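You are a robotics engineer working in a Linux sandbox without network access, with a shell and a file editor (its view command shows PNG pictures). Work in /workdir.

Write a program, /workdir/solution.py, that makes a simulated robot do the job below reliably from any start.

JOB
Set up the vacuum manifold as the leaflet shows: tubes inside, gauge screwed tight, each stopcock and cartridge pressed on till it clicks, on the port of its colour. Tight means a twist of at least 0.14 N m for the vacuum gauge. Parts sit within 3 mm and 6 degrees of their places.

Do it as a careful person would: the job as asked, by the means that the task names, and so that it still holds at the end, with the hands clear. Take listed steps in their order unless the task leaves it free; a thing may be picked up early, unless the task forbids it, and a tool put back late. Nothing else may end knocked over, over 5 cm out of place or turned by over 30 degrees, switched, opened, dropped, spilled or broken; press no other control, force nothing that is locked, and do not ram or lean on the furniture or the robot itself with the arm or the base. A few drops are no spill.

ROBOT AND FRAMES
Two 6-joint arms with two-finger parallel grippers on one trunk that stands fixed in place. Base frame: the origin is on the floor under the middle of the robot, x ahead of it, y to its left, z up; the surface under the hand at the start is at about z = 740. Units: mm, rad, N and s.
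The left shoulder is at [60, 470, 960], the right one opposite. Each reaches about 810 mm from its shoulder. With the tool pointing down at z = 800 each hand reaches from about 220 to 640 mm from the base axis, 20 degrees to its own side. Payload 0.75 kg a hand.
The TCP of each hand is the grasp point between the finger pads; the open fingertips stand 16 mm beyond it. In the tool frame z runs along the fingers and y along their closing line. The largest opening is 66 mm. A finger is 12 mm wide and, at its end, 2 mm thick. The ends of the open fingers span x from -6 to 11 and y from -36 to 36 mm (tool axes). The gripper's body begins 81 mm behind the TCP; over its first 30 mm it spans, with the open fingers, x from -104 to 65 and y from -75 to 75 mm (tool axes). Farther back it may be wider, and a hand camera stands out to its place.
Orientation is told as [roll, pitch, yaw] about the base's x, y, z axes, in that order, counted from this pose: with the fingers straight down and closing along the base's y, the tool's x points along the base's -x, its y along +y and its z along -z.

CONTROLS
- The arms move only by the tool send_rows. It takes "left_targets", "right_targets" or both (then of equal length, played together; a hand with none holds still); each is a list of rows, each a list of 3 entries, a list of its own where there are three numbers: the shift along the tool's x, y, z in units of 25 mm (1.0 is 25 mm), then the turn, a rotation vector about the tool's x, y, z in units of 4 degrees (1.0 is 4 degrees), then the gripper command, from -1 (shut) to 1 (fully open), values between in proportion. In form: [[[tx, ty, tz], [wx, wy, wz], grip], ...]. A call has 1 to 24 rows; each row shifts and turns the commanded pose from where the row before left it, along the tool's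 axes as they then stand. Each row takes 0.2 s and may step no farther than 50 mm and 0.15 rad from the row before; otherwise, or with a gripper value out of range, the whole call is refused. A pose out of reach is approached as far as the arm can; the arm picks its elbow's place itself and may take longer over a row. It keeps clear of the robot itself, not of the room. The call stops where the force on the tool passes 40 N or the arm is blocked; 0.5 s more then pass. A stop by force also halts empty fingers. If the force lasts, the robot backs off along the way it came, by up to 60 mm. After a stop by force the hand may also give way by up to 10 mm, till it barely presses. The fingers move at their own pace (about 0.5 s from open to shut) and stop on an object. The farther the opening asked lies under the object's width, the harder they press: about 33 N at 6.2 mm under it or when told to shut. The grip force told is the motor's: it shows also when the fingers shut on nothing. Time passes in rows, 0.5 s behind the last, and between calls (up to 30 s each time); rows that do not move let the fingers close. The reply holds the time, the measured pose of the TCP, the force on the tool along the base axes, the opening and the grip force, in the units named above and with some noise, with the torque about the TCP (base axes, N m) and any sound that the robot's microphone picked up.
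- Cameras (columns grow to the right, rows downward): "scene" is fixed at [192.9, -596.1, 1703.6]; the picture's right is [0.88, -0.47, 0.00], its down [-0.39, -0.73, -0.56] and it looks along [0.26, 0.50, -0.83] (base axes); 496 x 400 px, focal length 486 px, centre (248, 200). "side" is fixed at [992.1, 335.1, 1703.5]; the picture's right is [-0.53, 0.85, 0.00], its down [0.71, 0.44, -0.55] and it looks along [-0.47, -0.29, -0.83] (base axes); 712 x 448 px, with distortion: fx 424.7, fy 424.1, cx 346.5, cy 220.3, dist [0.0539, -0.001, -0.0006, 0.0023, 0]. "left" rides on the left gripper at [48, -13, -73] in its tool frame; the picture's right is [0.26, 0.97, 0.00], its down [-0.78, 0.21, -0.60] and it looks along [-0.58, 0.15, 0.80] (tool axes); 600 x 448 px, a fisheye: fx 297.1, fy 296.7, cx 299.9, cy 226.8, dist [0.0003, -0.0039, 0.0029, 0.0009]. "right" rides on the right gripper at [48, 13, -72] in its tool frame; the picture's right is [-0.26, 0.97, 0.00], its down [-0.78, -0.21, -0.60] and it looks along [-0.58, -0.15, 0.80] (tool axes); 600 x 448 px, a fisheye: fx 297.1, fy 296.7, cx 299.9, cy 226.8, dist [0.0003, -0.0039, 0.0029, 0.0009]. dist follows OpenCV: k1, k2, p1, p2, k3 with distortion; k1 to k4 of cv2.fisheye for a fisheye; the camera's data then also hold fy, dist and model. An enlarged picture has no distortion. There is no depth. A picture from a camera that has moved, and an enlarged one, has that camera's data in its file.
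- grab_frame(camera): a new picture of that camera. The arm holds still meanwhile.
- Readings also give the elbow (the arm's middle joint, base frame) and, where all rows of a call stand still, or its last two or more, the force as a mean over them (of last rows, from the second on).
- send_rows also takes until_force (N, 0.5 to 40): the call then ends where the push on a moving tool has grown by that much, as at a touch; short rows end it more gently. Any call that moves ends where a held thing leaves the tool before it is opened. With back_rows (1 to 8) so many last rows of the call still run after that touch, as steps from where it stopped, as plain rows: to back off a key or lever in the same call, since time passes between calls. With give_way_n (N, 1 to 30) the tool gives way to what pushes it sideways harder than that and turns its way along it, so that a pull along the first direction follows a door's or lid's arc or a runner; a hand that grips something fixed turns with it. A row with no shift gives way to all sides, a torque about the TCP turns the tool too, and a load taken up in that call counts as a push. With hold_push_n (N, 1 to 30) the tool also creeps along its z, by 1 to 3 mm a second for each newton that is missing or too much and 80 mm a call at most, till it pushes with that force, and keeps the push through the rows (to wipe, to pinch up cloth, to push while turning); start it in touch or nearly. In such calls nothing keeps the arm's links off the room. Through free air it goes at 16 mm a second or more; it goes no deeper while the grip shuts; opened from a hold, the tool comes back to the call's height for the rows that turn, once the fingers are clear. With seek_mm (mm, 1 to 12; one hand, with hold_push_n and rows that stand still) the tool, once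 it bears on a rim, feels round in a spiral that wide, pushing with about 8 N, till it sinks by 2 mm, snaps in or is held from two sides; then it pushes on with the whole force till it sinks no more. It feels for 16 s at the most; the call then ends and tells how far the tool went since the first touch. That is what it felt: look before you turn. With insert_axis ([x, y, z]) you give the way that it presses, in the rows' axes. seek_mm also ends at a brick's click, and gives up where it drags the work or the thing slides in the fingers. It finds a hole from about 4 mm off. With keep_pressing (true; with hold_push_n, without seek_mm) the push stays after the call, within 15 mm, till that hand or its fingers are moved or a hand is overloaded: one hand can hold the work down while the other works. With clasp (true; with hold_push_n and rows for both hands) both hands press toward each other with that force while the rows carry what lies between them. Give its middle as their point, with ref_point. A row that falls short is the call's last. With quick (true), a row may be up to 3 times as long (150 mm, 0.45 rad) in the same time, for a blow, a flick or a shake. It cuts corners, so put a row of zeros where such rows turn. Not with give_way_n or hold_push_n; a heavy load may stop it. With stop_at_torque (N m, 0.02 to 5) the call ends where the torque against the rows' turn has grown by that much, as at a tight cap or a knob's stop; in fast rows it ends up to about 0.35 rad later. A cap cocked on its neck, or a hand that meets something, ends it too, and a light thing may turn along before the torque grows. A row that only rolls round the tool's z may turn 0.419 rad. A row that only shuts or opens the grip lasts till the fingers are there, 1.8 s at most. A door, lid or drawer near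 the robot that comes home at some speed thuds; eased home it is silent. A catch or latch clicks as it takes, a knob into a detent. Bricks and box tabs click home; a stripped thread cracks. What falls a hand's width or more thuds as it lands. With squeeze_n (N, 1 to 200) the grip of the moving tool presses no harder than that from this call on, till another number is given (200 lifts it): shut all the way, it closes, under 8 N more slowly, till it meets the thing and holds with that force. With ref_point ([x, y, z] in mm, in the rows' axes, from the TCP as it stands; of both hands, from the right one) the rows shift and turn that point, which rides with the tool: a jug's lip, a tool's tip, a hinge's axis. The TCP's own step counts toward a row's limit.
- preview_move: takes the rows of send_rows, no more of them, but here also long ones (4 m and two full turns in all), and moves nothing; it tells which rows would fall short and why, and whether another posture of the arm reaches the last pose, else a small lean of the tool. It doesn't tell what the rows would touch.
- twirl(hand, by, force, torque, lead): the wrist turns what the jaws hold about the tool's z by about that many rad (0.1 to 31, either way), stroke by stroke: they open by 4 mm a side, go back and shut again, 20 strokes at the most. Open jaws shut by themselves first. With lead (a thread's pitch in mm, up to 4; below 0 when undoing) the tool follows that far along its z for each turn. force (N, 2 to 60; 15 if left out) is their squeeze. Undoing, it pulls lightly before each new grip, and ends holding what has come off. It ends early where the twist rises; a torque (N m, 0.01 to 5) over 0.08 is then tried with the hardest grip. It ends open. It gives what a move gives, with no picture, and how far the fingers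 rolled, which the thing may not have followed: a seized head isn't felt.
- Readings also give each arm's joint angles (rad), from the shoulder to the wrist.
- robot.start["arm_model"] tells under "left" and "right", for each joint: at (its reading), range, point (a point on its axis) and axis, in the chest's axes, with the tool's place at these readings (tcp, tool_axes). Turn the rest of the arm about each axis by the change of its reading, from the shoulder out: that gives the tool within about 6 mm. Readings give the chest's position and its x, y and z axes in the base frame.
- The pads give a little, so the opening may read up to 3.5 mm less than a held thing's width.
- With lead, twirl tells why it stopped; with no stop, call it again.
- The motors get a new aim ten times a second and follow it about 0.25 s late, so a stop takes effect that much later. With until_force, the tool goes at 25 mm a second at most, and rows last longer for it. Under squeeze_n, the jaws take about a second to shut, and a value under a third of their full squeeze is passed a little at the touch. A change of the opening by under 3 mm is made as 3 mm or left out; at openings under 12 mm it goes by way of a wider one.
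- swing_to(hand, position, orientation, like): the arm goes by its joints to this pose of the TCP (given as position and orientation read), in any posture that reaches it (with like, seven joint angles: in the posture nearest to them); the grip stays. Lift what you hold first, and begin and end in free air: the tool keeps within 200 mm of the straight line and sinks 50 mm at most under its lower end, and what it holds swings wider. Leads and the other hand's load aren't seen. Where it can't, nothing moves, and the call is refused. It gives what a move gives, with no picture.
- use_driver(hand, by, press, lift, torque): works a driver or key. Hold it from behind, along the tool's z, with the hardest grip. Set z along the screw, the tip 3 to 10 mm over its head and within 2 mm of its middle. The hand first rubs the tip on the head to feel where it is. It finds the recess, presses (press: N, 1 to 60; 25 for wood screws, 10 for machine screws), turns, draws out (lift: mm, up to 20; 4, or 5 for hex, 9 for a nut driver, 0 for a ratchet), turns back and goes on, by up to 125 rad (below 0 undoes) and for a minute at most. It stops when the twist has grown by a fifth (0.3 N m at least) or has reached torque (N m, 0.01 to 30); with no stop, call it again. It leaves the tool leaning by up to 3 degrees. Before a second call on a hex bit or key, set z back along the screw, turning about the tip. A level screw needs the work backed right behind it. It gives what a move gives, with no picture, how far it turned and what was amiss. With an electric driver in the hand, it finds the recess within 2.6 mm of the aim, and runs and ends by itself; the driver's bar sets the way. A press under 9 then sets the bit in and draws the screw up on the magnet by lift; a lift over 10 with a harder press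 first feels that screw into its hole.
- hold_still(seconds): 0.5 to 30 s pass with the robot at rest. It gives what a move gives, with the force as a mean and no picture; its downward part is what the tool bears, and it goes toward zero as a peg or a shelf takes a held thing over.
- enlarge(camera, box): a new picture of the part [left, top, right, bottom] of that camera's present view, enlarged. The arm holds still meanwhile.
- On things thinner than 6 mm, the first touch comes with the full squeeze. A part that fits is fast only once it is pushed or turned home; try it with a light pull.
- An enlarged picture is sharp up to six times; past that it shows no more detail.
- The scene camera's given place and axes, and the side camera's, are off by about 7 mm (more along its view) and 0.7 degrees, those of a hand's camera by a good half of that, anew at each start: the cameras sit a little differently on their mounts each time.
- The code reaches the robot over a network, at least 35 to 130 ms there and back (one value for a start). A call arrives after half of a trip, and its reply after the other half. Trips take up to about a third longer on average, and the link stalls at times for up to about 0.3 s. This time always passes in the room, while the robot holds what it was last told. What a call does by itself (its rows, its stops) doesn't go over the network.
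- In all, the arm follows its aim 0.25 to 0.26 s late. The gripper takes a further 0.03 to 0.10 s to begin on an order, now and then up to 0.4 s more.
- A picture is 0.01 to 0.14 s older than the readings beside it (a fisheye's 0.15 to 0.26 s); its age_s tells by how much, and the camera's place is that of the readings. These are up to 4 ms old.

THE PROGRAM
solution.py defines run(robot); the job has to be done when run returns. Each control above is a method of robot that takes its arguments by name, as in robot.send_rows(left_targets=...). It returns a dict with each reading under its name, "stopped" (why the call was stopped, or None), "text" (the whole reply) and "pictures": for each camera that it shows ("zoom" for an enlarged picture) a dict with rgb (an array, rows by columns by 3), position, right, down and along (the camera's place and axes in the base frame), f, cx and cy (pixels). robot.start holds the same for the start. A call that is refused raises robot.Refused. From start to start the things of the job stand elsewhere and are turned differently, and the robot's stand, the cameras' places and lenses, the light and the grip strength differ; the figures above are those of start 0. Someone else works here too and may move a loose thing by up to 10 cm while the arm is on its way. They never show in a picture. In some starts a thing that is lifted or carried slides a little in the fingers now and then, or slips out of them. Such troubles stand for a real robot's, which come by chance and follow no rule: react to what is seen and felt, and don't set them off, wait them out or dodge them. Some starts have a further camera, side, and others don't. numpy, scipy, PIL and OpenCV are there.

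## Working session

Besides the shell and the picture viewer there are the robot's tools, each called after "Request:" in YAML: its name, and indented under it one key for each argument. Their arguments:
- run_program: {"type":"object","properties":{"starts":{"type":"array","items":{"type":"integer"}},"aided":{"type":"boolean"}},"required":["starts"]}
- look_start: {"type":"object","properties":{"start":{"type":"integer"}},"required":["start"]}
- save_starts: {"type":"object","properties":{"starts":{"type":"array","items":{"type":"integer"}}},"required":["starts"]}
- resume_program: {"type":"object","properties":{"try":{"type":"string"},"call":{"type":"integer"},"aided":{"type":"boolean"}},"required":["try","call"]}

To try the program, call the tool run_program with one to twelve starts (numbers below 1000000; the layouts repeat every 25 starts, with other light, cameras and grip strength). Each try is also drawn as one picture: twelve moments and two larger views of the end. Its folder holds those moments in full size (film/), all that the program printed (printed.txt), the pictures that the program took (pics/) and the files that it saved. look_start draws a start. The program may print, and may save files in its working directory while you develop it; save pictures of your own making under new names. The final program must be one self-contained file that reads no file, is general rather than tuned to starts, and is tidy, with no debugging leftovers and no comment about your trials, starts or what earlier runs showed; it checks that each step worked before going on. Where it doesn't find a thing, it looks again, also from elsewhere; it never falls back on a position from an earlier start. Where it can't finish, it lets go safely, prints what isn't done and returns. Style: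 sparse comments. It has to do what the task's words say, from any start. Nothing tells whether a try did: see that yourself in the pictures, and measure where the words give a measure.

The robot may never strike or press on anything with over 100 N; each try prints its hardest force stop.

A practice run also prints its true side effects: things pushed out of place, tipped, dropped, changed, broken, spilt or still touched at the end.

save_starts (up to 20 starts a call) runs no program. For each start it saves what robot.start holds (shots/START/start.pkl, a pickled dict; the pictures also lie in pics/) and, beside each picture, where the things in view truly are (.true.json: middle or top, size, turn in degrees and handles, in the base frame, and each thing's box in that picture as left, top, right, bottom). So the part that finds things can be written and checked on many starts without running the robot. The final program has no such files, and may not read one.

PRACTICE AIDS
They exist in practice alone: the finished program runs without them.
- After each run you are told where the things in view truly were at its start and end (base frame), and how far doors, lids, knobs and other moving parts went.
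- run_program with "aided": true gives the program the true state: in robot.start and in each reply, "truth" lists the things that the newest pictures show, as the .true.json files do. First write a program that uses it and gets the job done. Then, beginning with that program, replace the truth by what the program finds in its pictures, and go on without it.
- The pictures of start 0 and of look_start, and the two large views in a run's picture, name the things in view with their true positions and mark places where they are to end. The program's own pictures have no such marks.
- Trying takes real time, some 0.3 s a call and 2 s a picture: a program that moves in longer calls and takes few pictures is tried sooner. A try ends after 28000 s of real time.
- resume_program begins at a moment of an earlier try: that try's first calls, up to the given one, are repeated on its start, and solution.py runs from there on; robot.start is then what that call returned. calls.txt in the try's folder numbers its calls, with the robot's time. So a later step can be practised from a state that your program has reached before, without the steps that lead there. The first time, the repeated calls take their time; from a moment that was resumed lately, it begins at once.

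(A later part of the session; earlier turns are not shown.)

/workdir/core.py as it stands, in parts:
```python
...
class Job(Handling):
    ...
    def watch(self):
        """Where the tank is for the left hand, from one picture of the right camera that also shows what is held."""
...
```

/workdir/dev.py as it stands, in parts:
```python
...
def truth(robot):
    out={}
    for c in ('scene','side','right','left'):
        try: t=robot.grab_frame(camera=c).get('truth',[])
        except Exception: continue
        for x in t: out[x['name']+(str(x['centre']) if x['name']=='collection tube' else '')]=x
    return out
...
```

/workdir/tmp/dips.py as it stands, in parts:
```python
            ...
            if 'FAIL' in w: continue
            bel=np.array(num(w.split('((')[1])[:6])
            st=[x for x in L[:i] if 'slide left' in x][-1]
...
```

```bash
cd /workdir && sed -i "s/w.split('((')\[1\]/w.split(' (',1)[1]/" tmp/dips.py && python3 tmp/dips.py 053 055 057 | grep " car " | cut -c1-190 | sed 's/  */ /g'
```

```text
053_start63 car F bel [-0.8 0.5 -0.2] true [ -0.6 -1.9 109. -1. 0. ] | end bel [ 4.7 -1.1 0. -0.4 -0.2 0.2] true [ 4.3 -3.3 98. 0. 0. ] str 579
053_start63 car T bel [ 0.1 -1. -0. ] true [ 0.4 -2.2 112. -1. 0. ] | end bel [ 1.4 0.3 -13.3 -0. -0.1 -0. ] true [ 2.6 -1.8 85. -1. 0. ] str 575
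053_start64 car F bel [-0.6 -0.1 0.2] true [ 0.5 -3.1 111. 0. 0. ] | end bel [ 1.7 -0.1 -1.6 -1.7 0. -0.2] true [ 2.6 -2.5 97. -1. 2. ] str 572
053_start64 car T bel [ 0.7 -0.4 -0.2] true [ 0.5 -3.1 110. 0. 0. ] | end bel [ 0.4 1.6 -17.3 0.7 -0.2 0. ] true [-0.3 -2. 81. 0. 1. ] str 564
053_start65 car T bel [-1. -0.3 0.2] true [ 0.7 -2.1 110. 0. 1. ] | end bel [ 0.4 -0.7 -14. -0.2 -0. -0.4] true [ 1.7 -2.3 83. 0. 0. ] str 565
053_start66 car F bel [ 1. -0.3 -0.2] true [ -0. -6. 107. -1. 2.] | end bel [ 4.9 0. -0.3 -0.1 -0.3 -0.2] true [ 3. -5. 98. -1. 0.] str 576
053_start66 car T bel [ 2.8 -2. -0.1] true [ 2. -2. 112. -1. 0.] | end bel [ -0. 0.3 -16.5 -0.2 -0.2 0. ] true [-1. 1. 82. -1. 0.] str 572
053_start67 car T bel [ 0.7 0.8 -0.2] true [ 0.9 -0.5 112. 0. 0. ] | end bel [ 1.5 0.2 -13.8 -0.3 0.2 -0.3] true [ 1.7 -1. 85. 0. 0. ] str 586
053_start68 car T bel [-0.2 -0.5 -0. ] true [ 0.6 -2.2 111. 0. 0. ] | end bel [ 0.3 -0.2 -13.3 -0.2 -0.1 -0.1] true [ 1.8 -1.4 85. 0. 0. ] str 575
053_start69 car T bel [-0.3 0.8 0.1] true [ 0. -1. 112. 1. 0.] | end bel [ 0.9 -0.1 -12.8 0.2 -0.6 -0.2] true [ 1. -1. 87. 0. 1.] str 584
053_start70 car T bel [ 1.7 -0.2 -0. ] true [ 1.8 -1.3 110. 0. 1. ] | end bel [ 1.1 -0.1 -13.9 -0.6 -0.6 0.1] true [ 1. -0.2 85. 0. 1. ] str 581
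053_start71 car F bel [-0. -0.3 -0.1] true [ 1.2 -3.4 111. -1. 1. ] | end bel [ 2.3 1.1 -1.9 0.1 -1.1 -0.1] true [ 2.1 -3.7 97. -1. 2. ] str 581
053_start71 car F bel [ 0.3 -0.4 -0.2] true [ 1.2 -3.4 110. -1. 0. ] | end bel [ 10.6 2.2 -13.6 1. -8. -1.2] true [ 3.9 -1. 85. -2. 7. ] str 575
053_start71 car T bel [ 0.4 -0.7 -0.4] true [ 1.2 -3.4 112. 0. 0. ] | end bel [ 2.1 0.6 -11.6 -0.2 0.3 -0.3] true [ 2.9 -0.8 87. 0. 1. ] str 601
053_start72 car T bel [-0.4 -0.9 0. ] true [ 0.9 -4.4 112. 0. 0. ] | end bel [ 0.2 -0. -10.8 -0.3 -0.3 -0.1] true [ 1.4 -2.4 87. 0. 0. ] str 573
053_start73 car T bel [ 0.7 -2.2 -0.1] true [ 1.1 -4.1 110. 0. 0. ] | end bel [ 0.2 -0.7 -15.4 -0.4 0. -0.3] true [-0.1 -2.2 83. 0. 0. ] str 583
053_start74 car T bel [ 1.1 -1.1 -0.3] true [ 2.1 -2.3 112. 0. 0. ] | end bel [ 1. -0.5 -14.7 -0.4 0. -0.2] true [ 1.7 -1. 83. 0. 1. ] str 575
055_start113 car F bel [ 0.9 1.2 -0.3] true [ 1.7 -1.5 112. -1. 0. ] | end bel [ 9.8 0.6 7.5 0.1 -0.5 -0.1] true [ 2.4 -2.7 97. -1. 2. ] str 571
055_start113 car T bel [-0.2 -0.1 0. ] true [ 1.7 2.7 97. 0. 2. ] | end bel [ -8.5 -1.6 -36.1 -0.4 -0.9 -0.9] true [ 1.5 1.7 67. 0. 2. ] str 565
055_start114 car T bel [-0.3 -0.2 0.1] true [ 1.8 -3.1 113. 0. 0. ] | end bel [ 0.5 1.4 -13.4 0.1 -0.1 0.2] true [ 1.9 -1.1 86. 1. 0. ] str 584
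055_start115 car T bel [-0.2 -0.3 -0.1] true [ 0.3 -2.2 111. 0. 0. ] | end bel [ -0.4 0.1 -14.1 -0.6 0.1 -0.3] true [-0.3 -0.9 83. 0. 0. ] str 533
055_start116 car F bel [ 2.8 -10.2 -0.3] true [ 2. -6. 109. -1. 0.] | end bel [ 0.2 -3.1 -1.5 -1.5 -0.2 -0.6] true [ 2. -5. 97. -1. 1.] str 582
055_start116 car F bel [ 1.6 -0.4 -0.1] true [ 2. -3. 112. -1. 0.] | end bel [ 4.6 -1. -0.5 -0.2 -0.7 -0.1] true [ 5. -3. 98. 0. 0.] str 578
055_start116 car T bel [ 1.1 -0.2 -0.3] true [ 3. -3. 112. -1. 0.] | end bel [ 0.5 -0.3 -16. 0.3 0. 0.1] true [ 2. -3. 83. 0. 1.] str 573
055_start117 car T bel [ 1.2 -0.1 -0.3] true [ -0.1 -2.2 110. 0. 1. ] | end bel [ 2.5 0.1 -13.9 0.1 -0.5 -0.1] true [ 1.3 -1.8 84. 0. 1. ] str 574
055_start120 car T bel [ 1.4 -0.1 -0.2] true [ 0.7 -3.1 111. 0. 1. ] | end bel [ 1.2 1.7 -12.2 0. -0.6 0. ] true [ 0.9 -1.1 87. 0. 1. ] str 567
057_start125 car F bel [ 0.7 -0.2 -0.2] true [ 1. -2.7 114. 0. 0. ] | end bel [ 3.5 0.7 -4. -0. -1. -0.4] true [ 1.9 -3.1 97. 0. 2. ] str 557
057_start125 car T bel [ 0.3 -0.9 -0.3] true [ 0.8 1.8 113. 0. 2. ] | end bel [ -1.1 -0.7 -13.1 -1.5 0.6 -0.7] true [ 0.4 3.1 86. 0. 2. ] str 558
057_start126 car F bel [-0.4 -0.2 -0.1] true [ 0.2 -3.2 111. 0. 1. ] | end bel [ 2.8 -1.8 -0.5 -1.1 -0.3 0.2] true [ 3.1 -3.9 98. 0. 0. ] str 580
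057_start126 car F bel [ 0. -0.6 0.1] true [ 0.2 -3.2 111. 0. 1. ] | end bel [ 8.3 2.8 -11.2 0.9 -5.7 -1.2] true [ 3.9 -1. 87. -1. 6. ] str 574
057_start126 car T bel [ 0.3 -1.4 -0.2] true [ 1.2 -3.4 112. 0. 0. ] | end bel [ -0.4 -1.3 -15.2 -0. 0. 0.1] true [ 0.4 -2.2 84. 0. 0. ] str 597
057_start127 car F bel [ 0. 0.7 -0.1] true [ -0.6 -1.9 113. -1. 1. ] | end bel [ 1.9 -1.3 -1.5 -1.3 0.4 -0.2] true [ 2.1 -3.7 97. -1. 1. ] str 568
057_start127 car T bel [ 0.3 -0.8 0.2] true [ -1.1 -3.8 111. 0. 1. ] | end bel [ 0. -0.2 -13.2 0.1 -0.1 0. ] true [-0.8 -2.9 85. 0. 1. ] str 560
057_start128 car T bel [-0.2 -1. 0.1] true [ -0.1 -3.2 111. -1. 0. ] | end bel [ 0.8 -0.2 -12.9 -0.1 -0.1 -0. ] true [ 1.2 -2.5 85. 0. 0. ] str 572
057_start129 car F bel [ 0.2 -0.8 0.1] true [ 2.1 -3.7 111. 0. 0. ] | end bel [ 2.7 1.2 -2.4 0.1 -1.2 0. ] true [ 3.3 -3. 97. 0. 2. ] str 572
057_start129 car T bel [0.4 0. 0.2] true [ 3.2 0.2 112. 1. 1. ] | end bel [ 0.1 0.5 -13.3 -0.8 0.6 0.1] true [ 3.2 0.2 85. 0. 1. ] str 571
057_start130 car T bel [0.2 1.7 0.3] true [ 1. -1. 110. 1. 0.] | end bel [ 1. 2.2 -18.3 -0.2 -1.5 -0.9] true [-0. -1. 80. -1. 2.] str 572
057_start131 car T bel [ 1.4 -1. -0.3] true [ 2.9 -4.1 112. -1. 0. ] | end bel [ 1.3 -0.3 -13.3 -0.3 -0.5 -0. ] true [ 1.9 -3. 86. -1. 0. ] str 581
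057_start132 car T bel [ 1.9 -1. -0.2] true [ 1.3 -4.3 112. 0. 1. ] | end bel [ 0.8 -0.4 -14.7 -0.2 -0.5 0.3] true [ 0.5 -3.1 84. 0. 1. ] str 578
057_start133 car T bel [ 0.2 -1.3 -0.1] true [ 2.6 -4.3 110. 0. 0. ] | end bel [ 0.9 -0.5 -14.7 -0.2 0. -0.1] true [ 2.7 -3.3 83. 0. 0. ] str 571
057_start134 car T bel [-0.3 -0.7 0.2] true [ -0.1 -3.2 112. 0. 0. ] | end bel [ 1.6 0. -13. -0.3 -0.2 0.2] true [ 2.1 -2.9 86. 0. 0. ] str 565
057_start135 car T bel [ 1.1 -0.5 -0.1] true [ 3. -3. 112. 0. 0.] | end bel [ 0.6 0. -14.4 -0.5 -0.2 0.2] true [ 2. -2. 85. 0. 0.] str 589
057_start136 car F bel [ 0.7 0.2 -0.1] true [ 1. -2. 112. 0. 0.] | end bel [ 4.2 2. -1.7 0.5 -1.5 -0.3] true [ 2. -3. 97. 0. 1.] str 581
057_start136 car T bel [ 0.9 0.1 -0.2] true [ 1. -4. 110. 0. 1.] | end bel [ 0.7 1.8 -11.2 -0.1 -0.3 0.6] true [ 3. -1. 86. -1. 7.] str 572
057_start136 car F bel [-0.6 0. -0.3] true [ 9. -2. 116. 0. 25.] | end bel [ 29.8 -0.3 -2.8 -0.3 -24.2 -0.2] true [10. -0. 92. 0. 25.] str 573
```

```bash
cd /workdir && python3 tmp/dips.py 053 055 057 | grep " lid " | cut -c1-190 | sed 's/  */ /g'; sed -n 140,200p dev.py; python3 - <<'E'
import json,glob,numpy as np
R=[]
for f in sorted(glob.glob('runs/05[357]_*/truth.txt')):
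    last={}
    for c,t in map(json.loads,open(f)):
        t=t if isinstance(t,list) else list(t.values())
        for x in t: last[x['name']]=x
    a=last['manifold tank']; y=np.radians(a['yaw']); o=[]
    for n in last:
        if n in('tube carrier',) or 'lid' in n:
            d=np.subtract(last[n]['centre'],a['centre']); o+=[d[0]*np.cos(y)+d[1]*np.sin(y),-d[0]*np.sin(y)+d[1]*np.cos(y)]; 
            if len(R)==0: print(n,last[n])
    if len(o)==4 and np.abs(o).max()<8: R.append(o)
print(len(R),np.mean(R,0),np.std(R,0))
E
```

```text
053_start63 lid T bel [ 0.5 -0.3 0. ] true [ 1.2 0.7 87. -1. 0. ] | end bel [ -0. -0.8 -12.8 -0. -0. 0.2] true [ 1. -0.3 62. 0. 0. ] str 510
053_start64 lid T bel [ 0.7 -0.4 0. ] true [-0.8 1.2 88. 0. 0. ] | end bel [ 1.7 -0.7 -12.9 0.2 0.1 -0.2] true [ 0.2 1. 62. 0. 0. ] str 496
053_start66 lid T bel [ 1.8 0.4 -0.1] true [ 1. -0. 90. 0. 1.] | end bel [ 1.5 -0.1 -12.9 0.2 -0.1 -0. ] true [ 1. -1. 62. 0. 0.] str 540
053_start67 lid T bel [ 1.1 -1.1 -0.1] true [ 0.5 0.9 88. 0. 1. ] | end bel [ 1.4 -1.9 -12.2 -0.1 0.2 -0. ] true [ 1.4 0.4 62. 0. 0. ] str 517
053_start68 lid T bel [ 1.3 -1.3 -0.2] true [ 0. 0. 88. 0. 0.] | end bel [ 1.7 -0.8 -13.4 0.1 -0.1 -0.5] true [ 1.2 0.8 62. 0. 0. ] str 516
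053_start69 lid T bel [-0.3 1.6 0.2] true [-1. 2. 89. 1. 1.] | end bel [ 1.4 0.5 -11.7 0.1 -0.3 -0. ] true [ 1. 1. 63. 0. 0.] str 540
053_start70 lid F bel [ 0.9 -2.9 -0.2] true [-0.2 -1. 89. 0. 0. ] | end bel [ 3.5 2.6 -0.5 1.8 -0.5 0.4] true [ 1.7 3.8 75. 1. 2. ] str 506
053_start70 lid T bel [0.3 2.7 0. ] true [-1.6 2.3 88. 1. 1. ] | end bel [ 1.4 0.8 -13.1 0. -0.2 -0.2] true [ 0.2 1. 62. 0. 0. ] str 503
053_start71 lid T bel [-0.6 0.4 0.1] true [ 0.3 1. 86. 0. 1. ] | end bel [ 0.6 0.4 -12. -0. -0.3 -0.1] true [ 0.3 1. 62. 0. 0. ] str 509
053_start72 lid T bel [ 1.1 -0.6 -0.1] true [ 1.9 -0.5 89. 0. 0. ] | end bel [ 0.2 0.8 -13. -0.2 -0.2 0.1] true [ 1.2 0.7 62. 0. 0. ] str 553
053_start73 lid T bel [ 1.1 0.2 -0. ] true [ 1.9 1.2 85. 0. 0. ] | end bel [ 0.7 -0.6 -12.1 -0.4 -0.1 -0.1] true [ 1.4 0.4 62. 0. 0. ] str 533
053_start74 lid F bel [ 0.3 -0.4 0.2] true [ 0. 0. 87. 0. 0.] | end bel [ 3.3 -0.7 -6.1 -0.1 -2.8 0.4] true [ 2.2 -0.1 69. 0. 3. ] str 559
053_start74 lid T bel [-0.8 -0.9 0.3] true [ 0. 0. 89. 0. 0.] | end bel [ 0.5 -0.3 -12.8 0.1 0.1 0.2] true [ 0.9 -0.5 62. 0. 0. ] str 567
055_start113 lid T bel [ 0.2 0.2 -0. ] true [ 0.4 0.9 88. 0. 0. ] | end bel [ 0.6 0.5 -13.1 -0.2 -0.1 0.2] true [ 0.7 1.9 62. 0. 0. ] str 516
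055_start114 lid F bel [ 0.8 -0.2 -0.2] true [ 2. -0.3 89. 0. 0. ] | end bel [ 6.2 -0.3 -4.3 0.1 -2.5 -0.1] true [ 6.1 -0.1 71. 0. 3. ] str 509
055_start114 lid T bel [-0.5 -1.5 -0.1] true [-0.2 -1. 86. 0. 0. ] | end bel [ 1.2 0.1 -13. 0. 0.1 0.1] true [ 1.2 0.8 62. 0. 0. ] str 513
055_start115 lid T bel [0. 0.9 0.1] true [ 1.5 1.7 88. 0. 0. ] | end bel [ -0. 0.4 -13. -0. -0.4 -0.2] true [ 1.2 0.7 62. 0. 0. ] str 478
055_start116 lid T bel [ 1.4 1.5 -0.1] true [ 1. 1. 89. 0. 0.] | end bel [ -0.2 0.2 -13.2 0.1 -0.2 -0.1] true [-0. -1. 62. 0. 0.] str 523
055_start117 lid T bel [-1.6 -1.8 -0.2] true [-1. -1.7 85. 0. 0. ] | end bel [ 0.6 -0.6 -12.9 -0.1 -0. 0.2] true [ 0.9 -0.5 62. 0. 0. ] str 518
055_start120 lid T bel [ 1.5 -2.5 -0.2] true [ 0.1 1. 87. 0. 0. ] | end bel [ 2.6 -1.5 -11.4 -0.1 -0.4 -0.2] true [ 0.2 2. 63. 0. 0. ] str 510
057_start125 lid T bel [0.4 0.3 0.1] true [ 0.9 -0.4 90. 0. 1. ] | end bel [ 0.3 1.7 -12.6 -0.1 -0.3 -0.1] true [ 0.4 0.9 63. 0. 0. ] str 504
057_start126 lid T bel [ 0.5 0.2 -0.1] true [ 0.3 1. 90. 0. 0. ] | end bel [ 0.8 -0.5 -13.5 -0.1 -0.2 -0.1] true [ 0.3 1. 62. 0. 0. ] str 510
057_start127 lid T bel [ 0.6 0.1 -0.2] true [-0.7 1.2 89. -1. 1. ] | end bel [ 1.7 -0.2 -11. -0.1 -0.3 -0. ] true [ 0.3 1. 63. 0. 1. ] str 513
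057_start128 lid T bel [ 1. -1.6 -0.1] true [-0.7 -1.9 88. 0. 1. ] | end bel [ 0.9 -0.4 -11.8 -0.3 -0.5 -0.1] true [-1.3 -0.6 63. 0. 1. ] str 535
057_start129 lid T bel [ 1.4 -1.3 -0.1] true [ 0.7 -1.2 88. 1. 0. ] | end bel [ 1.3 -1.6 -12.3 -0.1 -0.2 -0.4] true [ 0.7 -1.2 62. 0. 0. ] str 515
057_start130 lid T bel [ 0.4 -2.6 0.1] true [-0. -1. 87. 1. 1.] | end bel [ 1.1 -0.9 -13.2 0. 0.1 -0.1] true [ 1. -0. 62. 0. 0.] str 531
057_start131 lid T bel [ 0.8 0.5 -0. ] true [ 1. 1. 89. 0. 0.] | end bel [ 0.6 0.7 -12.9 0.1 0. -0. ] true [ 1. 1. 62. 0. 0.] str 534
057_start132 lid T bel [ 0.6 0.3 -0.1] true [ 1.2 0.8 88. 0. 0. ] | end bel [ 0.7 -0.2 -13.2 -0.1 -0.2 0. ] true [ 1. -0.2 62. 0. 0. ] str 508
057_start133 lid T bel [ 2.1 1.9 -0.1] true [-0.2 -2. 89. 0. 1. ] | end bel [ 2.1 3.3 -11.2 0.1 -0.3 -0.3] true [-1.1 -0.9 62. 0. 0. ] str 521
057_start134 lid T bel [-0.4 -0.4 0.3] true [ 0.4 0.9 88. 0. 0. ] | end bel [ 0.7 0.2 -13.3 -0. 0. 0. ] true [ 1.3 0.6 62. 0. 0. ] str 512
057_start135 lid T bel [1.2 0.4 0. ] true [ 1. 1. 88. 0. 0.] | end bel [ 1.2 0.8 -13. -0.1 -0.2 -0.2] true [ 1. 1. 62. 0. 0.] str 541
def a_roll(s,r,t,goal,*a,**k):
    arm=s.right; T=inv(goal)@arm.place()@arm.held.pose; log('roll',T[:3,3],'q6 %.2f'%arm.q[5],'F',frc(arm),'Tz',s.twist_felt(),'gap',arm.gap)
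wrapm(Job,'roll',a_roll)
wrapm(Job,'match',lambda s,r,t,*a:log('match',r,np.degrees(np.angle(s.port_hues)),np.degrees(np.angle([a[0].hues[k] for k in r]))))

def dump(name,f,parts):
    if not N.get('dump'): return
    v=f.view; os.makedirs('pk',exist_ok=True)
    pic=dict(rgb=v.rgb.astype(np.uint8),f=v.focal[0],fy=v.focal[1],cx=v.centre[0]+.5,cy=v.centre[1]+.5,dist=v.dist,model='fisheye' if v.dist is not None else '')
    pickle.dump((pic,v.camera,v.blockers[:1],f.X,{k:p[1] for k,p in parts.items()}),open(f"pk/{N['call']:03d}_{name.replace(' ','_')}.pkl",'wb'))
wrapm(Job,'press',lambda s,r,t,goal,*a:log('press',s.right.held.fast,'h %.1f'%s.height_over(s.right,goal),frc(s.right)))
ALL=['prepare','draw_tank','put_carrier']+['put_tube:%d'%i for i in range(5)]+['centre_carrier','put_lid','put_gauge']+['put_cock:%d'%i for i in range(5)]+['put_cartridge:%d'%i for i in range(5)]+['check']

wrapm(Job,'dip_in',lambda s,r,t,rim,dip:log('dip_in',r,untwist(inv(rim)@s.left.place()@s.left.held.pose)*[1,1,1,57,57,57]))
def truth(robot):
    out={}
    for c in ('scene','side','right','left'):
        try: t=robot.grab_frame(camera=c).get('truth',[])
        except Exception: continue
        for x in t: out[x['name']+(str(x['centre']) if x['name']=='collection tube' else '')]=x
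    return out
def judge(job):
    t=truth(job.robot)
    if 'manifold tank' not in t: return
    k=t['manifold tank']; yaw=k['yaw'] if abs(wrap(k['yaw']+90))<90 else k['yaw']+180
    T=inv(shift(*k['centre'][:2],740)@spin(yaw)); bad=[]; worst=[0,0]
    want={'tube carrier':(0,0,54),'manifold lid':(0,0,115.5),'vacuum gauge':(100,-15,151)}
    for c,p in zip(('red','yellow','green','blue','purple'),PORTS):
        want[c+' stopcock']=(p[0]+2,p[1],147.5); want[c+' cartridge']=(*p,193.5)
    tubes=sorted([n for n in t if n.startswith('collection')],key=lambda n:apply(T,t[n]['centre'])[0])
    for n,p in zip(tubes,PORTS): want[n]=(*p,54.5)
    if len(tubes)<5: bad.append('%d tubes seen'%len(tubes))
    yaws=[]
    for n,p in want.items():
        if n not in t: bad.append(n+' unseen'); continue
        d=apply(T,t[n]['centre'])-p; a=max(t[n]['tilt'],abs(wrap(t[n]['yaw']-yaw)) if 'stopcock' in n or n in('tube carrier','manifold lid') else 0)
        if 'stopcock' in n: yaws.append(wrap(t[n]['yaw']-yaw))
        log('judge',n,d,a)
        worst=[max(worst[0],np.linalg.norm(d)),max(worst[1],a)]
        if np.linalg.norm(d)>3.5 or a>5: bad.append(n[:18])
    print('JUDGE','OK' if not bad else ('BAD',len(bad),bad[:5]),'worst %.1f mm %d deg'%tuple(worst),'yaws',yaws,'calls',N['call'])

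# ---- practice drops: opens the fingers on purpose to exercise the recovery
DROPS={}
_s3=Skills.send
def s3(s,rows,**k):
    for a in rows:
        plan=DROPS.get(a.held.name) if a.held and a.grip==0 and a.held.thing.carried and not a.held.fast and not (a.held.thing.fallen and not N.get('again')) else None
        if plan:
            if plan[0]<len(rows[a]) and len(rows)==1:
                n=max(plan.pop(0),1); r=rows[a][:n]; g=2*min(a.gap+8,66)/66-1
                for i in range(0,n,22): s.call('send_rows',**{a.side+'_targets':r[i:i+22]+([[[0,0,0],[0,0,0],g]]*2 if i+22>=n else [])})
                s.call('send_rows',**{a.side+'_targets':[[[0,0,0],[0,0,0],g]]*3+[[[0,0,0],[0,0,0],-1]]*(4 if a.gap<0 else 0)})
                a.aim=a.felt_aim(); a.held.last=a.place()@a.held.pose; a.held.lost=True; a.grip=min(a.gap,66)
                log('DROP',a.held.name,a.held.last[:3,3]); raise Lost('test drop')
            plan[0]-=len(rows[a])
    _s3(s,rows,**k)
Skills.send=s3
def pinfo(thing,T): return '%s lean %.0f yaw %.0f'%((T@thing.middle)[:3,3],lean_of(T),yaw_of(T))
_ff=Skills.fit_fallen
def ff2(s,view,thing,groups,sigma):
tube carrier {'name': 'tube carrier', 'centre': [322.0, 23.0, 794.0], 'size': [238.0, 94.0, 92.0], 'yaw': -75.0, 'tilt': 0, 'foot_top_z': [748.0, 840.0]}
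manifold lid {'name': 'manifold lid', 'centre': [324.0, 22.0, 855.0], 'size': [260.0, 116.0, 47.0], 'yaw': -74.0, 'tilt': 0, 'foot_top_z': [831.0, 878.0]}
26 [ 0.10199239  0.12157382  0.28550966 -0.29296744] [0.70444351 0.79525019 0.72079898 0.88013727]
```

```bash
cd /workdir && python3 - <<'E'
import cv2,glob
fs=[sorted(glob.glob('runs/057_start%d/ov/*watch.jpg'%s))[1] for s in (132,133)]
ims=[]
for f in fs:
    im=cv2.imread(f); print(f,im.shape); ims.append(im)
cv2.imwrite('tmp/a.png',cv2.hconcat([cv2.resize(i,(900,900),interpolation=cv2.INTER_CUBIC) for i in ims]))
E
grep -h "watch held" runs/057_start13[0-5]/log.txt | cut -c1-170 | sed 's/  */ /g'; sed -n 1,95p src/b_shapes.py
```

```text
runs/057_start132/ov/088_watch.jpg (600, 600, 3)
runs/057_start133/ov/085_watch.jpg (600, 600, 3)
[77] watch held sc 0.93 n 473 (array([ 1.7, 1.7, 128.5, -0.4, -0.6, 0.3]), 'vs tank', array([0.3, 1. , 0. , 0. , 0. , 0.1]))
[80] watch held sc 0.92 n 476 (array([ 0.2, 1.7, 116.6, -0.2, -0.2, 0.3]), 'vs tank', array([ 0.7, -0.9, 0. , 0. , 0. , -0. ]))
[265] watch held sc 0.91 n 301 (array([ 3. , -2. , 129.4, 0.1, -0.7, -0.1]), 'vs tank', array([0. , 0.3, 0. , 0. , 0. , 0.2]))
[272] watch held sc 0.93 n 299 (array([ 0.4, -2.6, 117.4, -0.1, -0.1, 0.1]), 'vs tank', array([0.2, 1.4, 0. , 0. , 0. , 0.2]))
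[73] watch held sc 0.92 n 473 (array([ -2.4, 5.2, 123.4, -0.1, -0.3, 0.2]), 'vs tank', array([ 3. , -4.2, 0. , 0. , 0. , -0.1]))
[76] watch held sc 0.92 n 476 (array([ 1.4, -1. , 118. , -0.1, -0.1, -0.3]), 'vs tank', array([ 2. , -2.7, 0. , 0. , 0. , -0.1]))
[241] watch held sc 0.89 n 341 (array([ 1.6, 1. , 129.1, 0.3, -0.7, -0. ]), 'vs tank', array([0.2, 0.8, 0. , 0. , 0. , 0.1]))
[245] watch held sc 0.91 n 351 (array([ 0.8, 0.5, 118.8, 0.1, -0.3, -0. ]), 'vs tank', array([0.1, 0.5, 0. , 0. , 0. , 0. ]))
[84] watch held sc 0.94 n 460 (array([ -0.9, 1.8, 129.3, -0.5, -0.4, -0.3]), 'vs tank', array([ 1.6, -2.7, 0. , 0. , 0. , -0. ]))
[88] watch held sc 0.93 n 481 (array([ 1.9, -1. , 118.7, -0. , -0.2, -0.2]), 'vs tank', array([-0. , -1.4, 0. , 0. , 0. , 0.1]))
[248] watch held sc 0.89 n 323 (array([ -0.6, -1.7, 129.5, -0.1, -0.6, -0.2]), 'vs tank', array([ 1. , 1.1, 0. , 0. , 0. , -0.2]))
[253] watch held sc 0.89 n 283 (array([ 0.6, 0.3, 118.5, 0.1, -0.3, -0.1]), 'vs tank', array([ 1.2, 0.9, 0. , 0. , 0. , -0.2]))
[78] watch held sc 0.89 n 459 (array([ -2. , 1. , 125. , -0.1, -0.5, -0.2]), 'vs tank', array([ 2.6, -2.2, 0. , 0. , 0. , 0. ]))
[85] watch held sc 0.89 n 476 (array([ 0.2, -1.3, 117.4, -0.2, 0.1, -0.1]), 'vs tank', array([ 2.3, -2.3, 0. , 0. , 0. , 0. ]))
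[251] watch held sc 0.84 n 344 (array([ 5. , 2.6, 129. , 0.3, -0.8, -0. ]), 'vs tank', array([-1.9, -1.5, 0. , 0. , 0. , 0.2]))
[255] watch held sc 0.81 n 323 (array([ 2.1, 1.9, 120.7, 0.1, -0.2, -0.1]), 'vs tank', array([-3. , -3.4, 0. , 0. , 0. , 0.4]))
[73] watch held sc 0.95 n 488 (array([ 0.8, 3.3, 127.8, -0. , -0.9, -0.4]), 'vs tank', array([-0. , -2.3, 0. , 0. , 0. , 0.3]))
[77] watch held sc 0.96 n 518 (array([ -0.3, -0.7, 118.1, -0.3, -0.1, 0.2]), 'vs tank', array([ 0.2, -2. , 0. , 0. , 0. , 0.1]))
[270] watch held sc 0.86 n 301 (array([ 0.2, -0. , 129.9, -0.1, -1. , -0.3]), 'vs tank', array([1.2, 1.2, 0. , 0. , 0. , 0. ]))
[275] watch held sc 0.84 n 243 (array([ -0.4, -0.4, 118.2, -0.1, 0. , 0.3]), 'vs tank', array([ 1. , 1.3, 0. , 0. , 0. , -0.1]))
[72] watch held sc 0.91 n 475 (array([ -2.1, 4.3, 118.6, 0.5, -1.7, -0. ]), 'vs tank', array([ 2.7, -3. , 0. , 0. , 0. , -0. ]))
[77] watch held sc 0.90 n 478 (array([ 1.1, -0.5, 118.2, 0.1, -0.1, -0.1]), 'vs tank', array([ 1.9, -2.2, 0. , 0. , 0. , 0. ]))
[229] watch held sc 0.89 n 252 (array([ 1.6, 0.1, 128.3, 0.3, -0.8, -0.3]), 'vs tank', array([0.2, 1. , 0. , 0. , 0. , 0.1]))
[235] watch held sc 0.85 n 177 (array([ 1.2, 0.4, 117.9, 0.1, -0.3, 0. ]), 'vs tank', array([-0. , 0.7, 0. , 0. , 0. , 0. ]))
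# ---------------------------------------------------------------- shapes

class Shape:
    """Edges to look for, and convex solids (as planes) that hide edges or stand in the way."""

    def __init__(self, pitch=2.5):
        self.pitch, self.weight = pitch, 1.0
        self.points, self.dirs, self.weights = np.zeros((0, 3)), np.zeros((0, 3)), np.zeros(0)
        self.flanks, self.solids, self.glass = [], [], []

    def faint(self, weight):
        """Edges added from here on count this much."""
        self.weight = weight
        return self

    def edge(self, points, dirs, weights=None):
        self.points = np.vstack([self.points, points])
        self.dirs = np.vstack([self.dirs, dirs])
        self.weights = np.r_[self.weights, np.full(len(points), self.weight) if weights is None else weights]
        return self

    def steps(self, length):
        count = max(2, int(length / self.pitch))
        return (np.arange(count) + 0.5) / count

    def line(self, a, b):
        span = np.subtract(b, a, dtype=float)
        steps = self.steps(np.linalg.norm(span))
        return self.edge(a + np.outer(steps, span), np.tile(unit(span), (len(steps), 1)))

    def ring(self, z, r, x=0.0, y=0.0):
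        angle = 2 * np.pi * self.steps(2 * np.pi * r)
        c, s = np.cos(angle), np.sin(angle)
        return self.edge(np.c_[x + r * c, y + r * s, z + 0 * c], np.c_[-s, c, 0 * c])

    def rect(self, x0, x1, y0, y1, z, corner=0.0):
        for x, y in ((x0, y0), (x1, y1)):
            self.line((x0 + corner, y, z), (x1 - corner, y, z)).line((x, y0 + corner, z), (x, y1 - corner, z))
        return self

    def posts(self, x0, x1, y0, y1, z0, z1):
        for x, y in itertools.product((x0, x1), (y0, y1)):
            self.line((x, y, z0), (x, y, z1))
        return self

    def flank(self, z0, z1, r, x=0.0, y=0.0):
        """The two sides of an upright cylinder, wherever it is seen from."""
        self.flanks += [(x, y, z0 + (z1 - z0) * step, r, self.weight) for step in self.steps(z1 - z0)]
        return self

    def box(self, x0, x1, y0, y1, z0, z1, glass=False):
        planes = np.c_[np.vstack([-np.eye(3), np.eye(3)]), [x0, y0, z0, -x1, -y1, -z1]]
        (self.glass if glass else self.solids).append(planes)
        return self

    def drum(self, z0, z1, r, x=0.0, y=0.0, glass=False):
        angle = np.arange(12) * np.pi / 6
        c, s = np.cos(angle), np.sin(angle)
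        planes = np.vstack([np.c_[c, s, 0 * c, -(0.97 * r + c * x + s * y)], [0, 0, -1, z0], [0, 0, 1, -z1]])
        (self.glass if glass else self.solids).append(planes)
        return self

    def rod(self, z0, z1, r, x=0.0, y=0.0):
        return self.drum(z0, z1, r, x, y).flank(z0, z1, r, x, y).ring(z0, r, x, y).ring(z1, r, x, y)

    def hull(self, points):
        self.solids.append(np.unique(ConvexHull(points).equations.round(6), axis=0))
        return self

    def add(self, other, x=0.0, y=0.0, z=0.0):
        offset = np.array([x, y, z], float)
        for mine, theirs in ((self.solids, other.solids), (self.glass, other.glass)):
            mine += [np.c_[p[:, :3], p[:, 3] - p[:, :3] @ offset] for p in theirs]
        self.flanks += [(a + x, b + y, c + z, r, weight) for a, b, c, r, weight in other.flanks]
        return self.edge(other.points + offset, other.dirs, other.weights)

    def corners(self):
        """Some points on the outside, down to the foot."""
        points = self.points[::8]
        return np.vstack([points, points * [1, 1, 0]])

    def opaque(self):
        shape = Shape()
        shape.solids = self.solids + self.glass
        return shape

    def outline(self, eye):
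        """Points, directions and weights of the edges as they lie for this eye."""
        x, y, z, r, weights = np.reshape(self.flanks, (-1, 5)).T
        toward = np.arctan2(eye[1] - y, eye[0] - x)
        spread = np.arccos(np.minimum(r / np.hypot(eye[0] - x, eye[1] - y), 1))
        sides = [np.c_[x + r * np.cos(a), y + r * np.sin(a), z] for a in (toward - spread, toward + spread)]
        return (np.vstack([self.points] + sides), np.vstack([self.dirs, np.tile(UP, (2 * len(x), 1))]),
                np.r_[self.weights, weights, weights])
```

View /workdir/tmp/a.png

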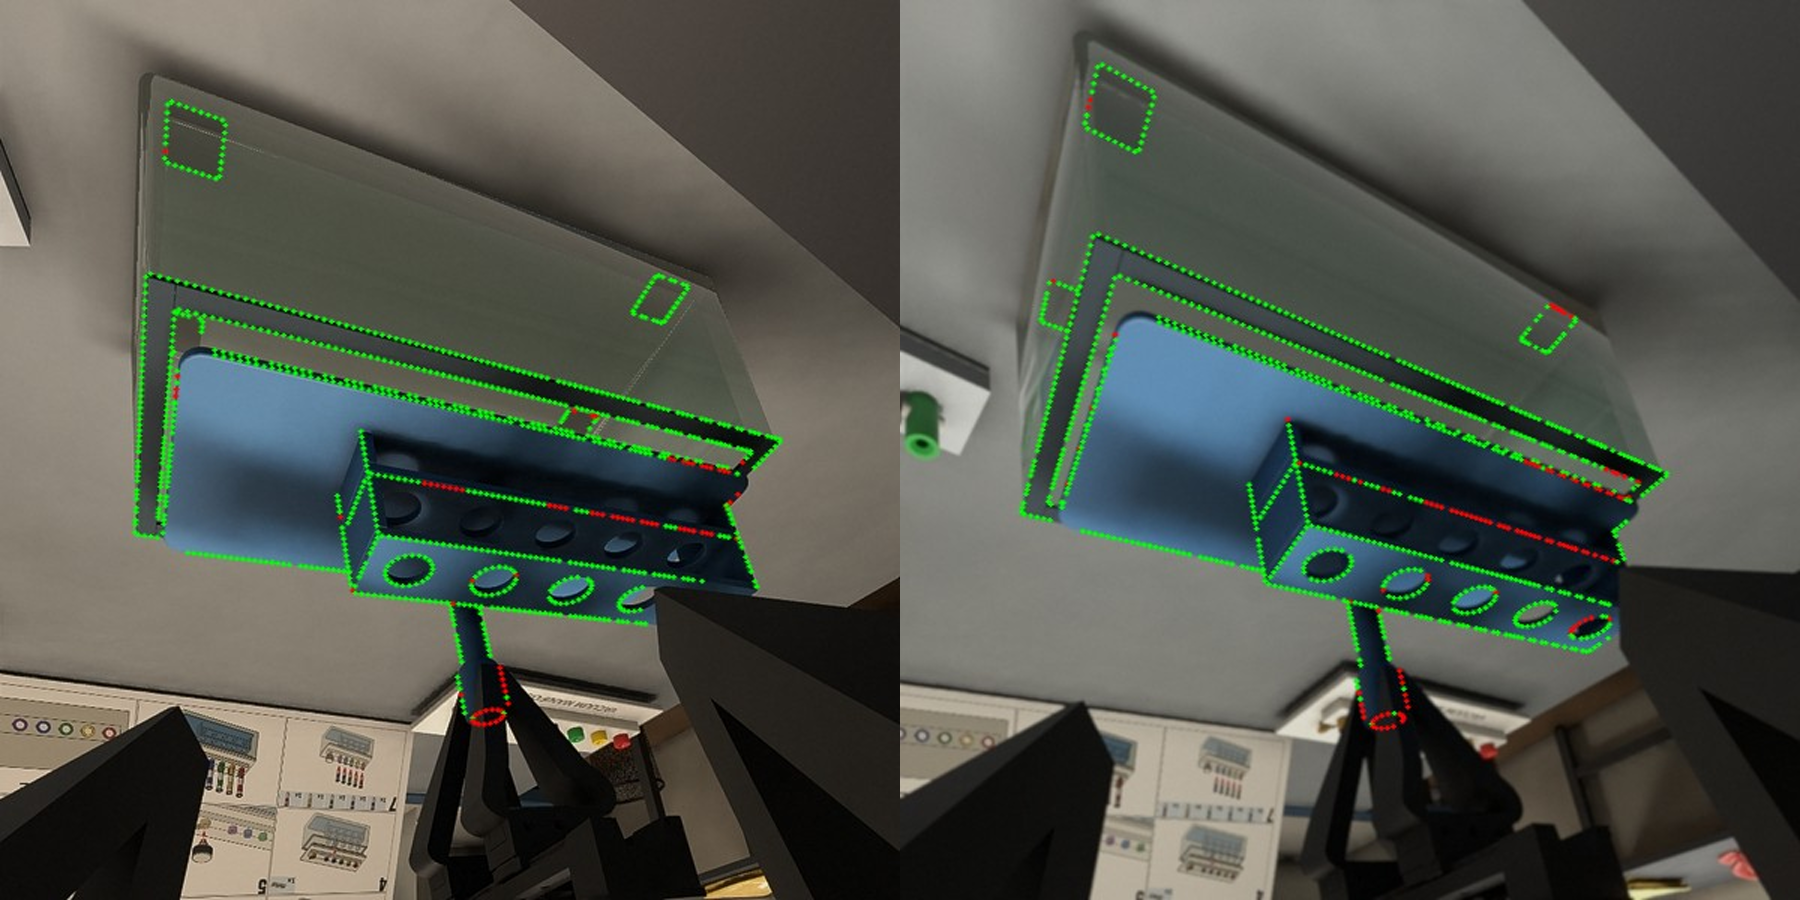

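```bash
cd /workdir && sed -n 1,135p src/e_room.py; cat tmp/strays.py; cat tmp/tanksol.py
```

```text
# ---------------------------------------------------------------- the room

class Thing:
    """A thing with the parts that stand in it; spot is its x, y, z and yaw. It stands level unless it has fallen."""

    def __init__(self, name, body, turns=360, pitch=0):
        self.name, self.body, self.turns, self.pitch = name, body, turns, pitch
        self.parts, self.slots, self.hues, self.order = {}, {}, {}, None
        self.spot, self.last, self.height, self.carried, self.fallen = None, None, TABLE, False, False
        self.middle = shift(z=(body.points[:, 2].max() + body.points[:, 2].min()) / 2)

    @property
    def pose(self):
        return self.last if self.fallen else shift(*self.spot[:3]) @ spin(self.spot[3])

    def put(self, T):
        self.spot, self.last = np.array([T[0, 3], T[1, 3], self.height, yaw_of(T), self.height]), T

    def stand(self, T, height):
        self.height, self.carried, self.fallen = height, False, False
        self.put(T)

    def drop(self, T):
        self.height, self.carried, self.fallen = TABLE, False, True
        self.put(T)

    def rests(self):
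        """The ways in which it may lie turned after a fall."""
        tilts = [tip(lean) for lean in (0, -10, 10, -22, 22)] + [spin(90) @ tip(lean) @ spin(-90) for lean in (-20, 20)]
        return [spin(self.spot[3] + yaw) @ tilt for yaw in range(-32, 33, 8) for tilt in tilts]

    def credit(self, view, X):
        return 1.0

    def shape(self, without=None):
        shape = Shape().add(self.body)
        for key, (kind, position) in self.parts.items():
            if key != without:
                shape.add(kind.shape, *position)
        return shape

    def fill(self, kind):
        self.slots.update({(kind.name, i): (kind, (x, 0, kind.foot)) for i, x in enumerate(kind.slots)})
        self.parts = dict(self.slots)
        return self


class Part(Thing):
    """A part that is out of its rack."""

    def __init__(self, kind):
        super().__init__(kind.name, kind.shape)
        self.kind = kind

    def rests(self):
        return [tip(0), tip(180)] + [spin(yaw) @ tip(lean) for yaw in range(0, 360, 12) for lean in (52, 90)]

    def credit(self, view, X):
        """Tells the part from other things, and one end from the other, by which of its bands show colour."""
        credit = 1.0
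        for z, radius, vivid in self.kind.bands:
            ring = Shape(1).ring(z, radius).points
            ring = ring[~self.body.hides(ring, inv(X)[:3, 3], -2)] * [0.85, 0.85, 1]
            colour = view.colour(apply(X, ring)) if len(ring) > 10 else None
            credit *= 0.7 if colour is None else (saturation(colour) > 0.25) == vivid
        return credit


class Held:
    """What a hand holds: the thing, where it stood, its pose in the tool's frame, and the point that is pinched."""

    def __init__(self, thing, origin, held_pose, point, corners):
        self.thing, self.name, self.shape = thing, thing.name, thing.body
        self.pose, self.point, self.corners = held_pose, point, corners
        self.origin, self.last, self.cover, self.fast, self.lost = origin, origin, thing.body.opaque(), False, False


class Room:
    """What is known of the things, and the sightings from which their places and the arms' errors are estimated."""

    def __init__(self, arms):
        self.arms, self.sightings = arms, []
        self.tank = Thing('tank', tank_shape(), 180)
        self.carrier = Thing('tube carrier', carrier_shape(), 360, 35)
        self.lid = Thing('lid', lid_shape(), 360, 35)
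        self.tubes = Thing('tube rack', rack_shape(-105, 105, 32.5), 180, 40).fill(TUBE)
        self.cocks = Thing('stopcock rack', rack_shape(-103, 167, 16), 360, 40).fill(STOPCOCK).fill(GAUGE)
        self.cartridges = Thing('cartridge rack', rack_shape(-105, 105, 27.6), 180, 40).fill(CARTRIDGE)
        self.things = [self.tank, self.carrier, self.lid, self.cocks, self.cartridges, self.tubes]
        self.part = None  # the part that is out of its rack and not yet in its place

    def standing(self):
        things = self.things + [self.part] * bool(self.part and self.part.fallen)
        return [thing for thing in things if thing.spot is not None and not thing.carried]

    def lying(self, thing, place):
        """Poses in which a fallen thing may lie at this place: on the table, or in or on the tank."""
        turns = [R @ inv(thing.middle) for R in thing.rests()]
        by_tank = (np.abs(apply(inv(self.tank.pose), [*place, 0])[:2]) < [150, 80]).all()
        return [shift(*place, TABLE + support - apply(R, thing.body.points)[:, 2].min()) @ R
                for R in turns for support in ((5, 45, 85, 120) if by_tank else [0])]

    def stack(self):
        """The tank and what is set into it."""
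        return [thing for thing in self.standing() if thing is self.tank or thing.height > TABLE]

    def put(self, thing, T):
        """Notes the new place of a thing, and of those that go with it."""
        for other in self.stack() if thing in self.stack() else [thing]:
            other.put(T)

    def forget(self, thing):
        self.sightings = [sighting for sighting in self.sightings if sighting[2] is not thing.spot]
        thing.spot, thing.hues = None, {}

    def vacant(self, thing, T):
        """Whether the thing could stand at T without running through another."""
        middle = apply(T, [(x, 0, 0) for x in (-80, 0, 80)])
        return not any((np.abs(apply(inv(other.pose), middle)[:, :2]) < [100, 30]).all(1).any()
                       for other in self.standing() if other is not thing and other.height == thing.height)

    def possible(self, thing, eye, T):
        """Whether a fallen thing can lie at T: over the table, and not in line with a like part in its place."""
        sight = unit((T @ thing.middle)[:3, 3] - eye)
        return apply(T, thing.body.points)[:, 2].min() > TABLE - 14 and all(
            np.linalg.norm(np.cross((other.pose @ shift(*position) @ thing.middle)[:3, 3] - eye, sight)) > 9
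            for other in self.standing() for kind, position in other.parts.values() if kind.shape is thing.body)

    def obstacles(self, skip=(), without=None):
        """A function that tells how near some points come to the table and to the things."""
        solids = [(inv(thing.pose), thing.shape(without)) for thing in self.standing() if thing not in skip]

        def clearance(points, table=True):
            least = points[:, 2].min() - TABLE if table else np.inf
            for T, shape in solids:
import sys; sys.path.insert(0,'/workdir')
from dev import *
def shove(job):
    room=job.room; tank=room.tank; rng=np.random.default_rng(int(tank.spot[0]*1000)); before=tank.pose
    clear=room.obstacles(skip=room.stack()); ring=Shape(8).rect(-130,130,-58,58,10).points
    for _ in range(200):
        a=np.radians(rng.uniform(-50,80)); goal=shift(*rng.uniform(65,100)*np.array([np.cos(a),np.sin(a)]))@before@spin(rng.uniform(-8,8))
        if clear(apply(goal,ring),table=False)>15: break
    while not job.grip_tank(goal): pass
    job.carry_tank(goal); job.jaws((job.left,34),(job.right,34))
    for arm in job.arms: job.rise(arm,45)
    for arm in job.arms: job.park(arm)
    log('SHOVED',before[:2,3],tank.spot,job.strain(before),job.strain(tank.pose)); print('shoved',before[:2,3].round(),tank.spot[:2].round(),'strain %.0f %.0f'%(job.strain(before),job.strain(tank.pose)))
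    room.put(tank,before)
Job.shove=shove
wrapm(Job,'draw_tank_back',lambda s,r,t:(log('DRAWN BACK',s.room.tank.spot),print('drawn back')))
def run(robot):
    job=Job(Proxy(robot)); names=ALL[:ALL.index('put_gauge')+1]+['put_cock:0','put_cartridge:0']
    k=int(robot.start['left_position'][0]*10+robot.start['right_position'][1]*10)%3
    at=['put_carrier','put_tube:2','put_lid'][k]; names.insert(names.index(at),'shove'); print('before',at)
    steps(job,names)
import sys; sys.path.insert(0,'/workdir')
from dev import *
import dev
_c=Skills.call
def c2(s,name,**k):
    r=_c(s,name,**k)
    if name=='send_rows' and 'left_targets' in k and 'right_targets' in k:
        q=s.left.reply
        log('  two',len(k['left_targets']),q.get('stopped'),[(np.array(q[x+'_position']),np.array(q[x+'_contact_force']),q[x+'_finger_gap']) for x in('left','right')],'q5',round(s.left.q[4],2),round(s.right.q[4],2),'q4',round(s.left.q[3],2),round(s.right.q[3],2),'str %.0f %.0f'%(s.left.stretch(s.left.place()),s.right.stretch(s.right.place())))
    return r
Skills.call=c2
def run(robot):
    steps(Job(Proxy(robot)),ALL[:2])
```

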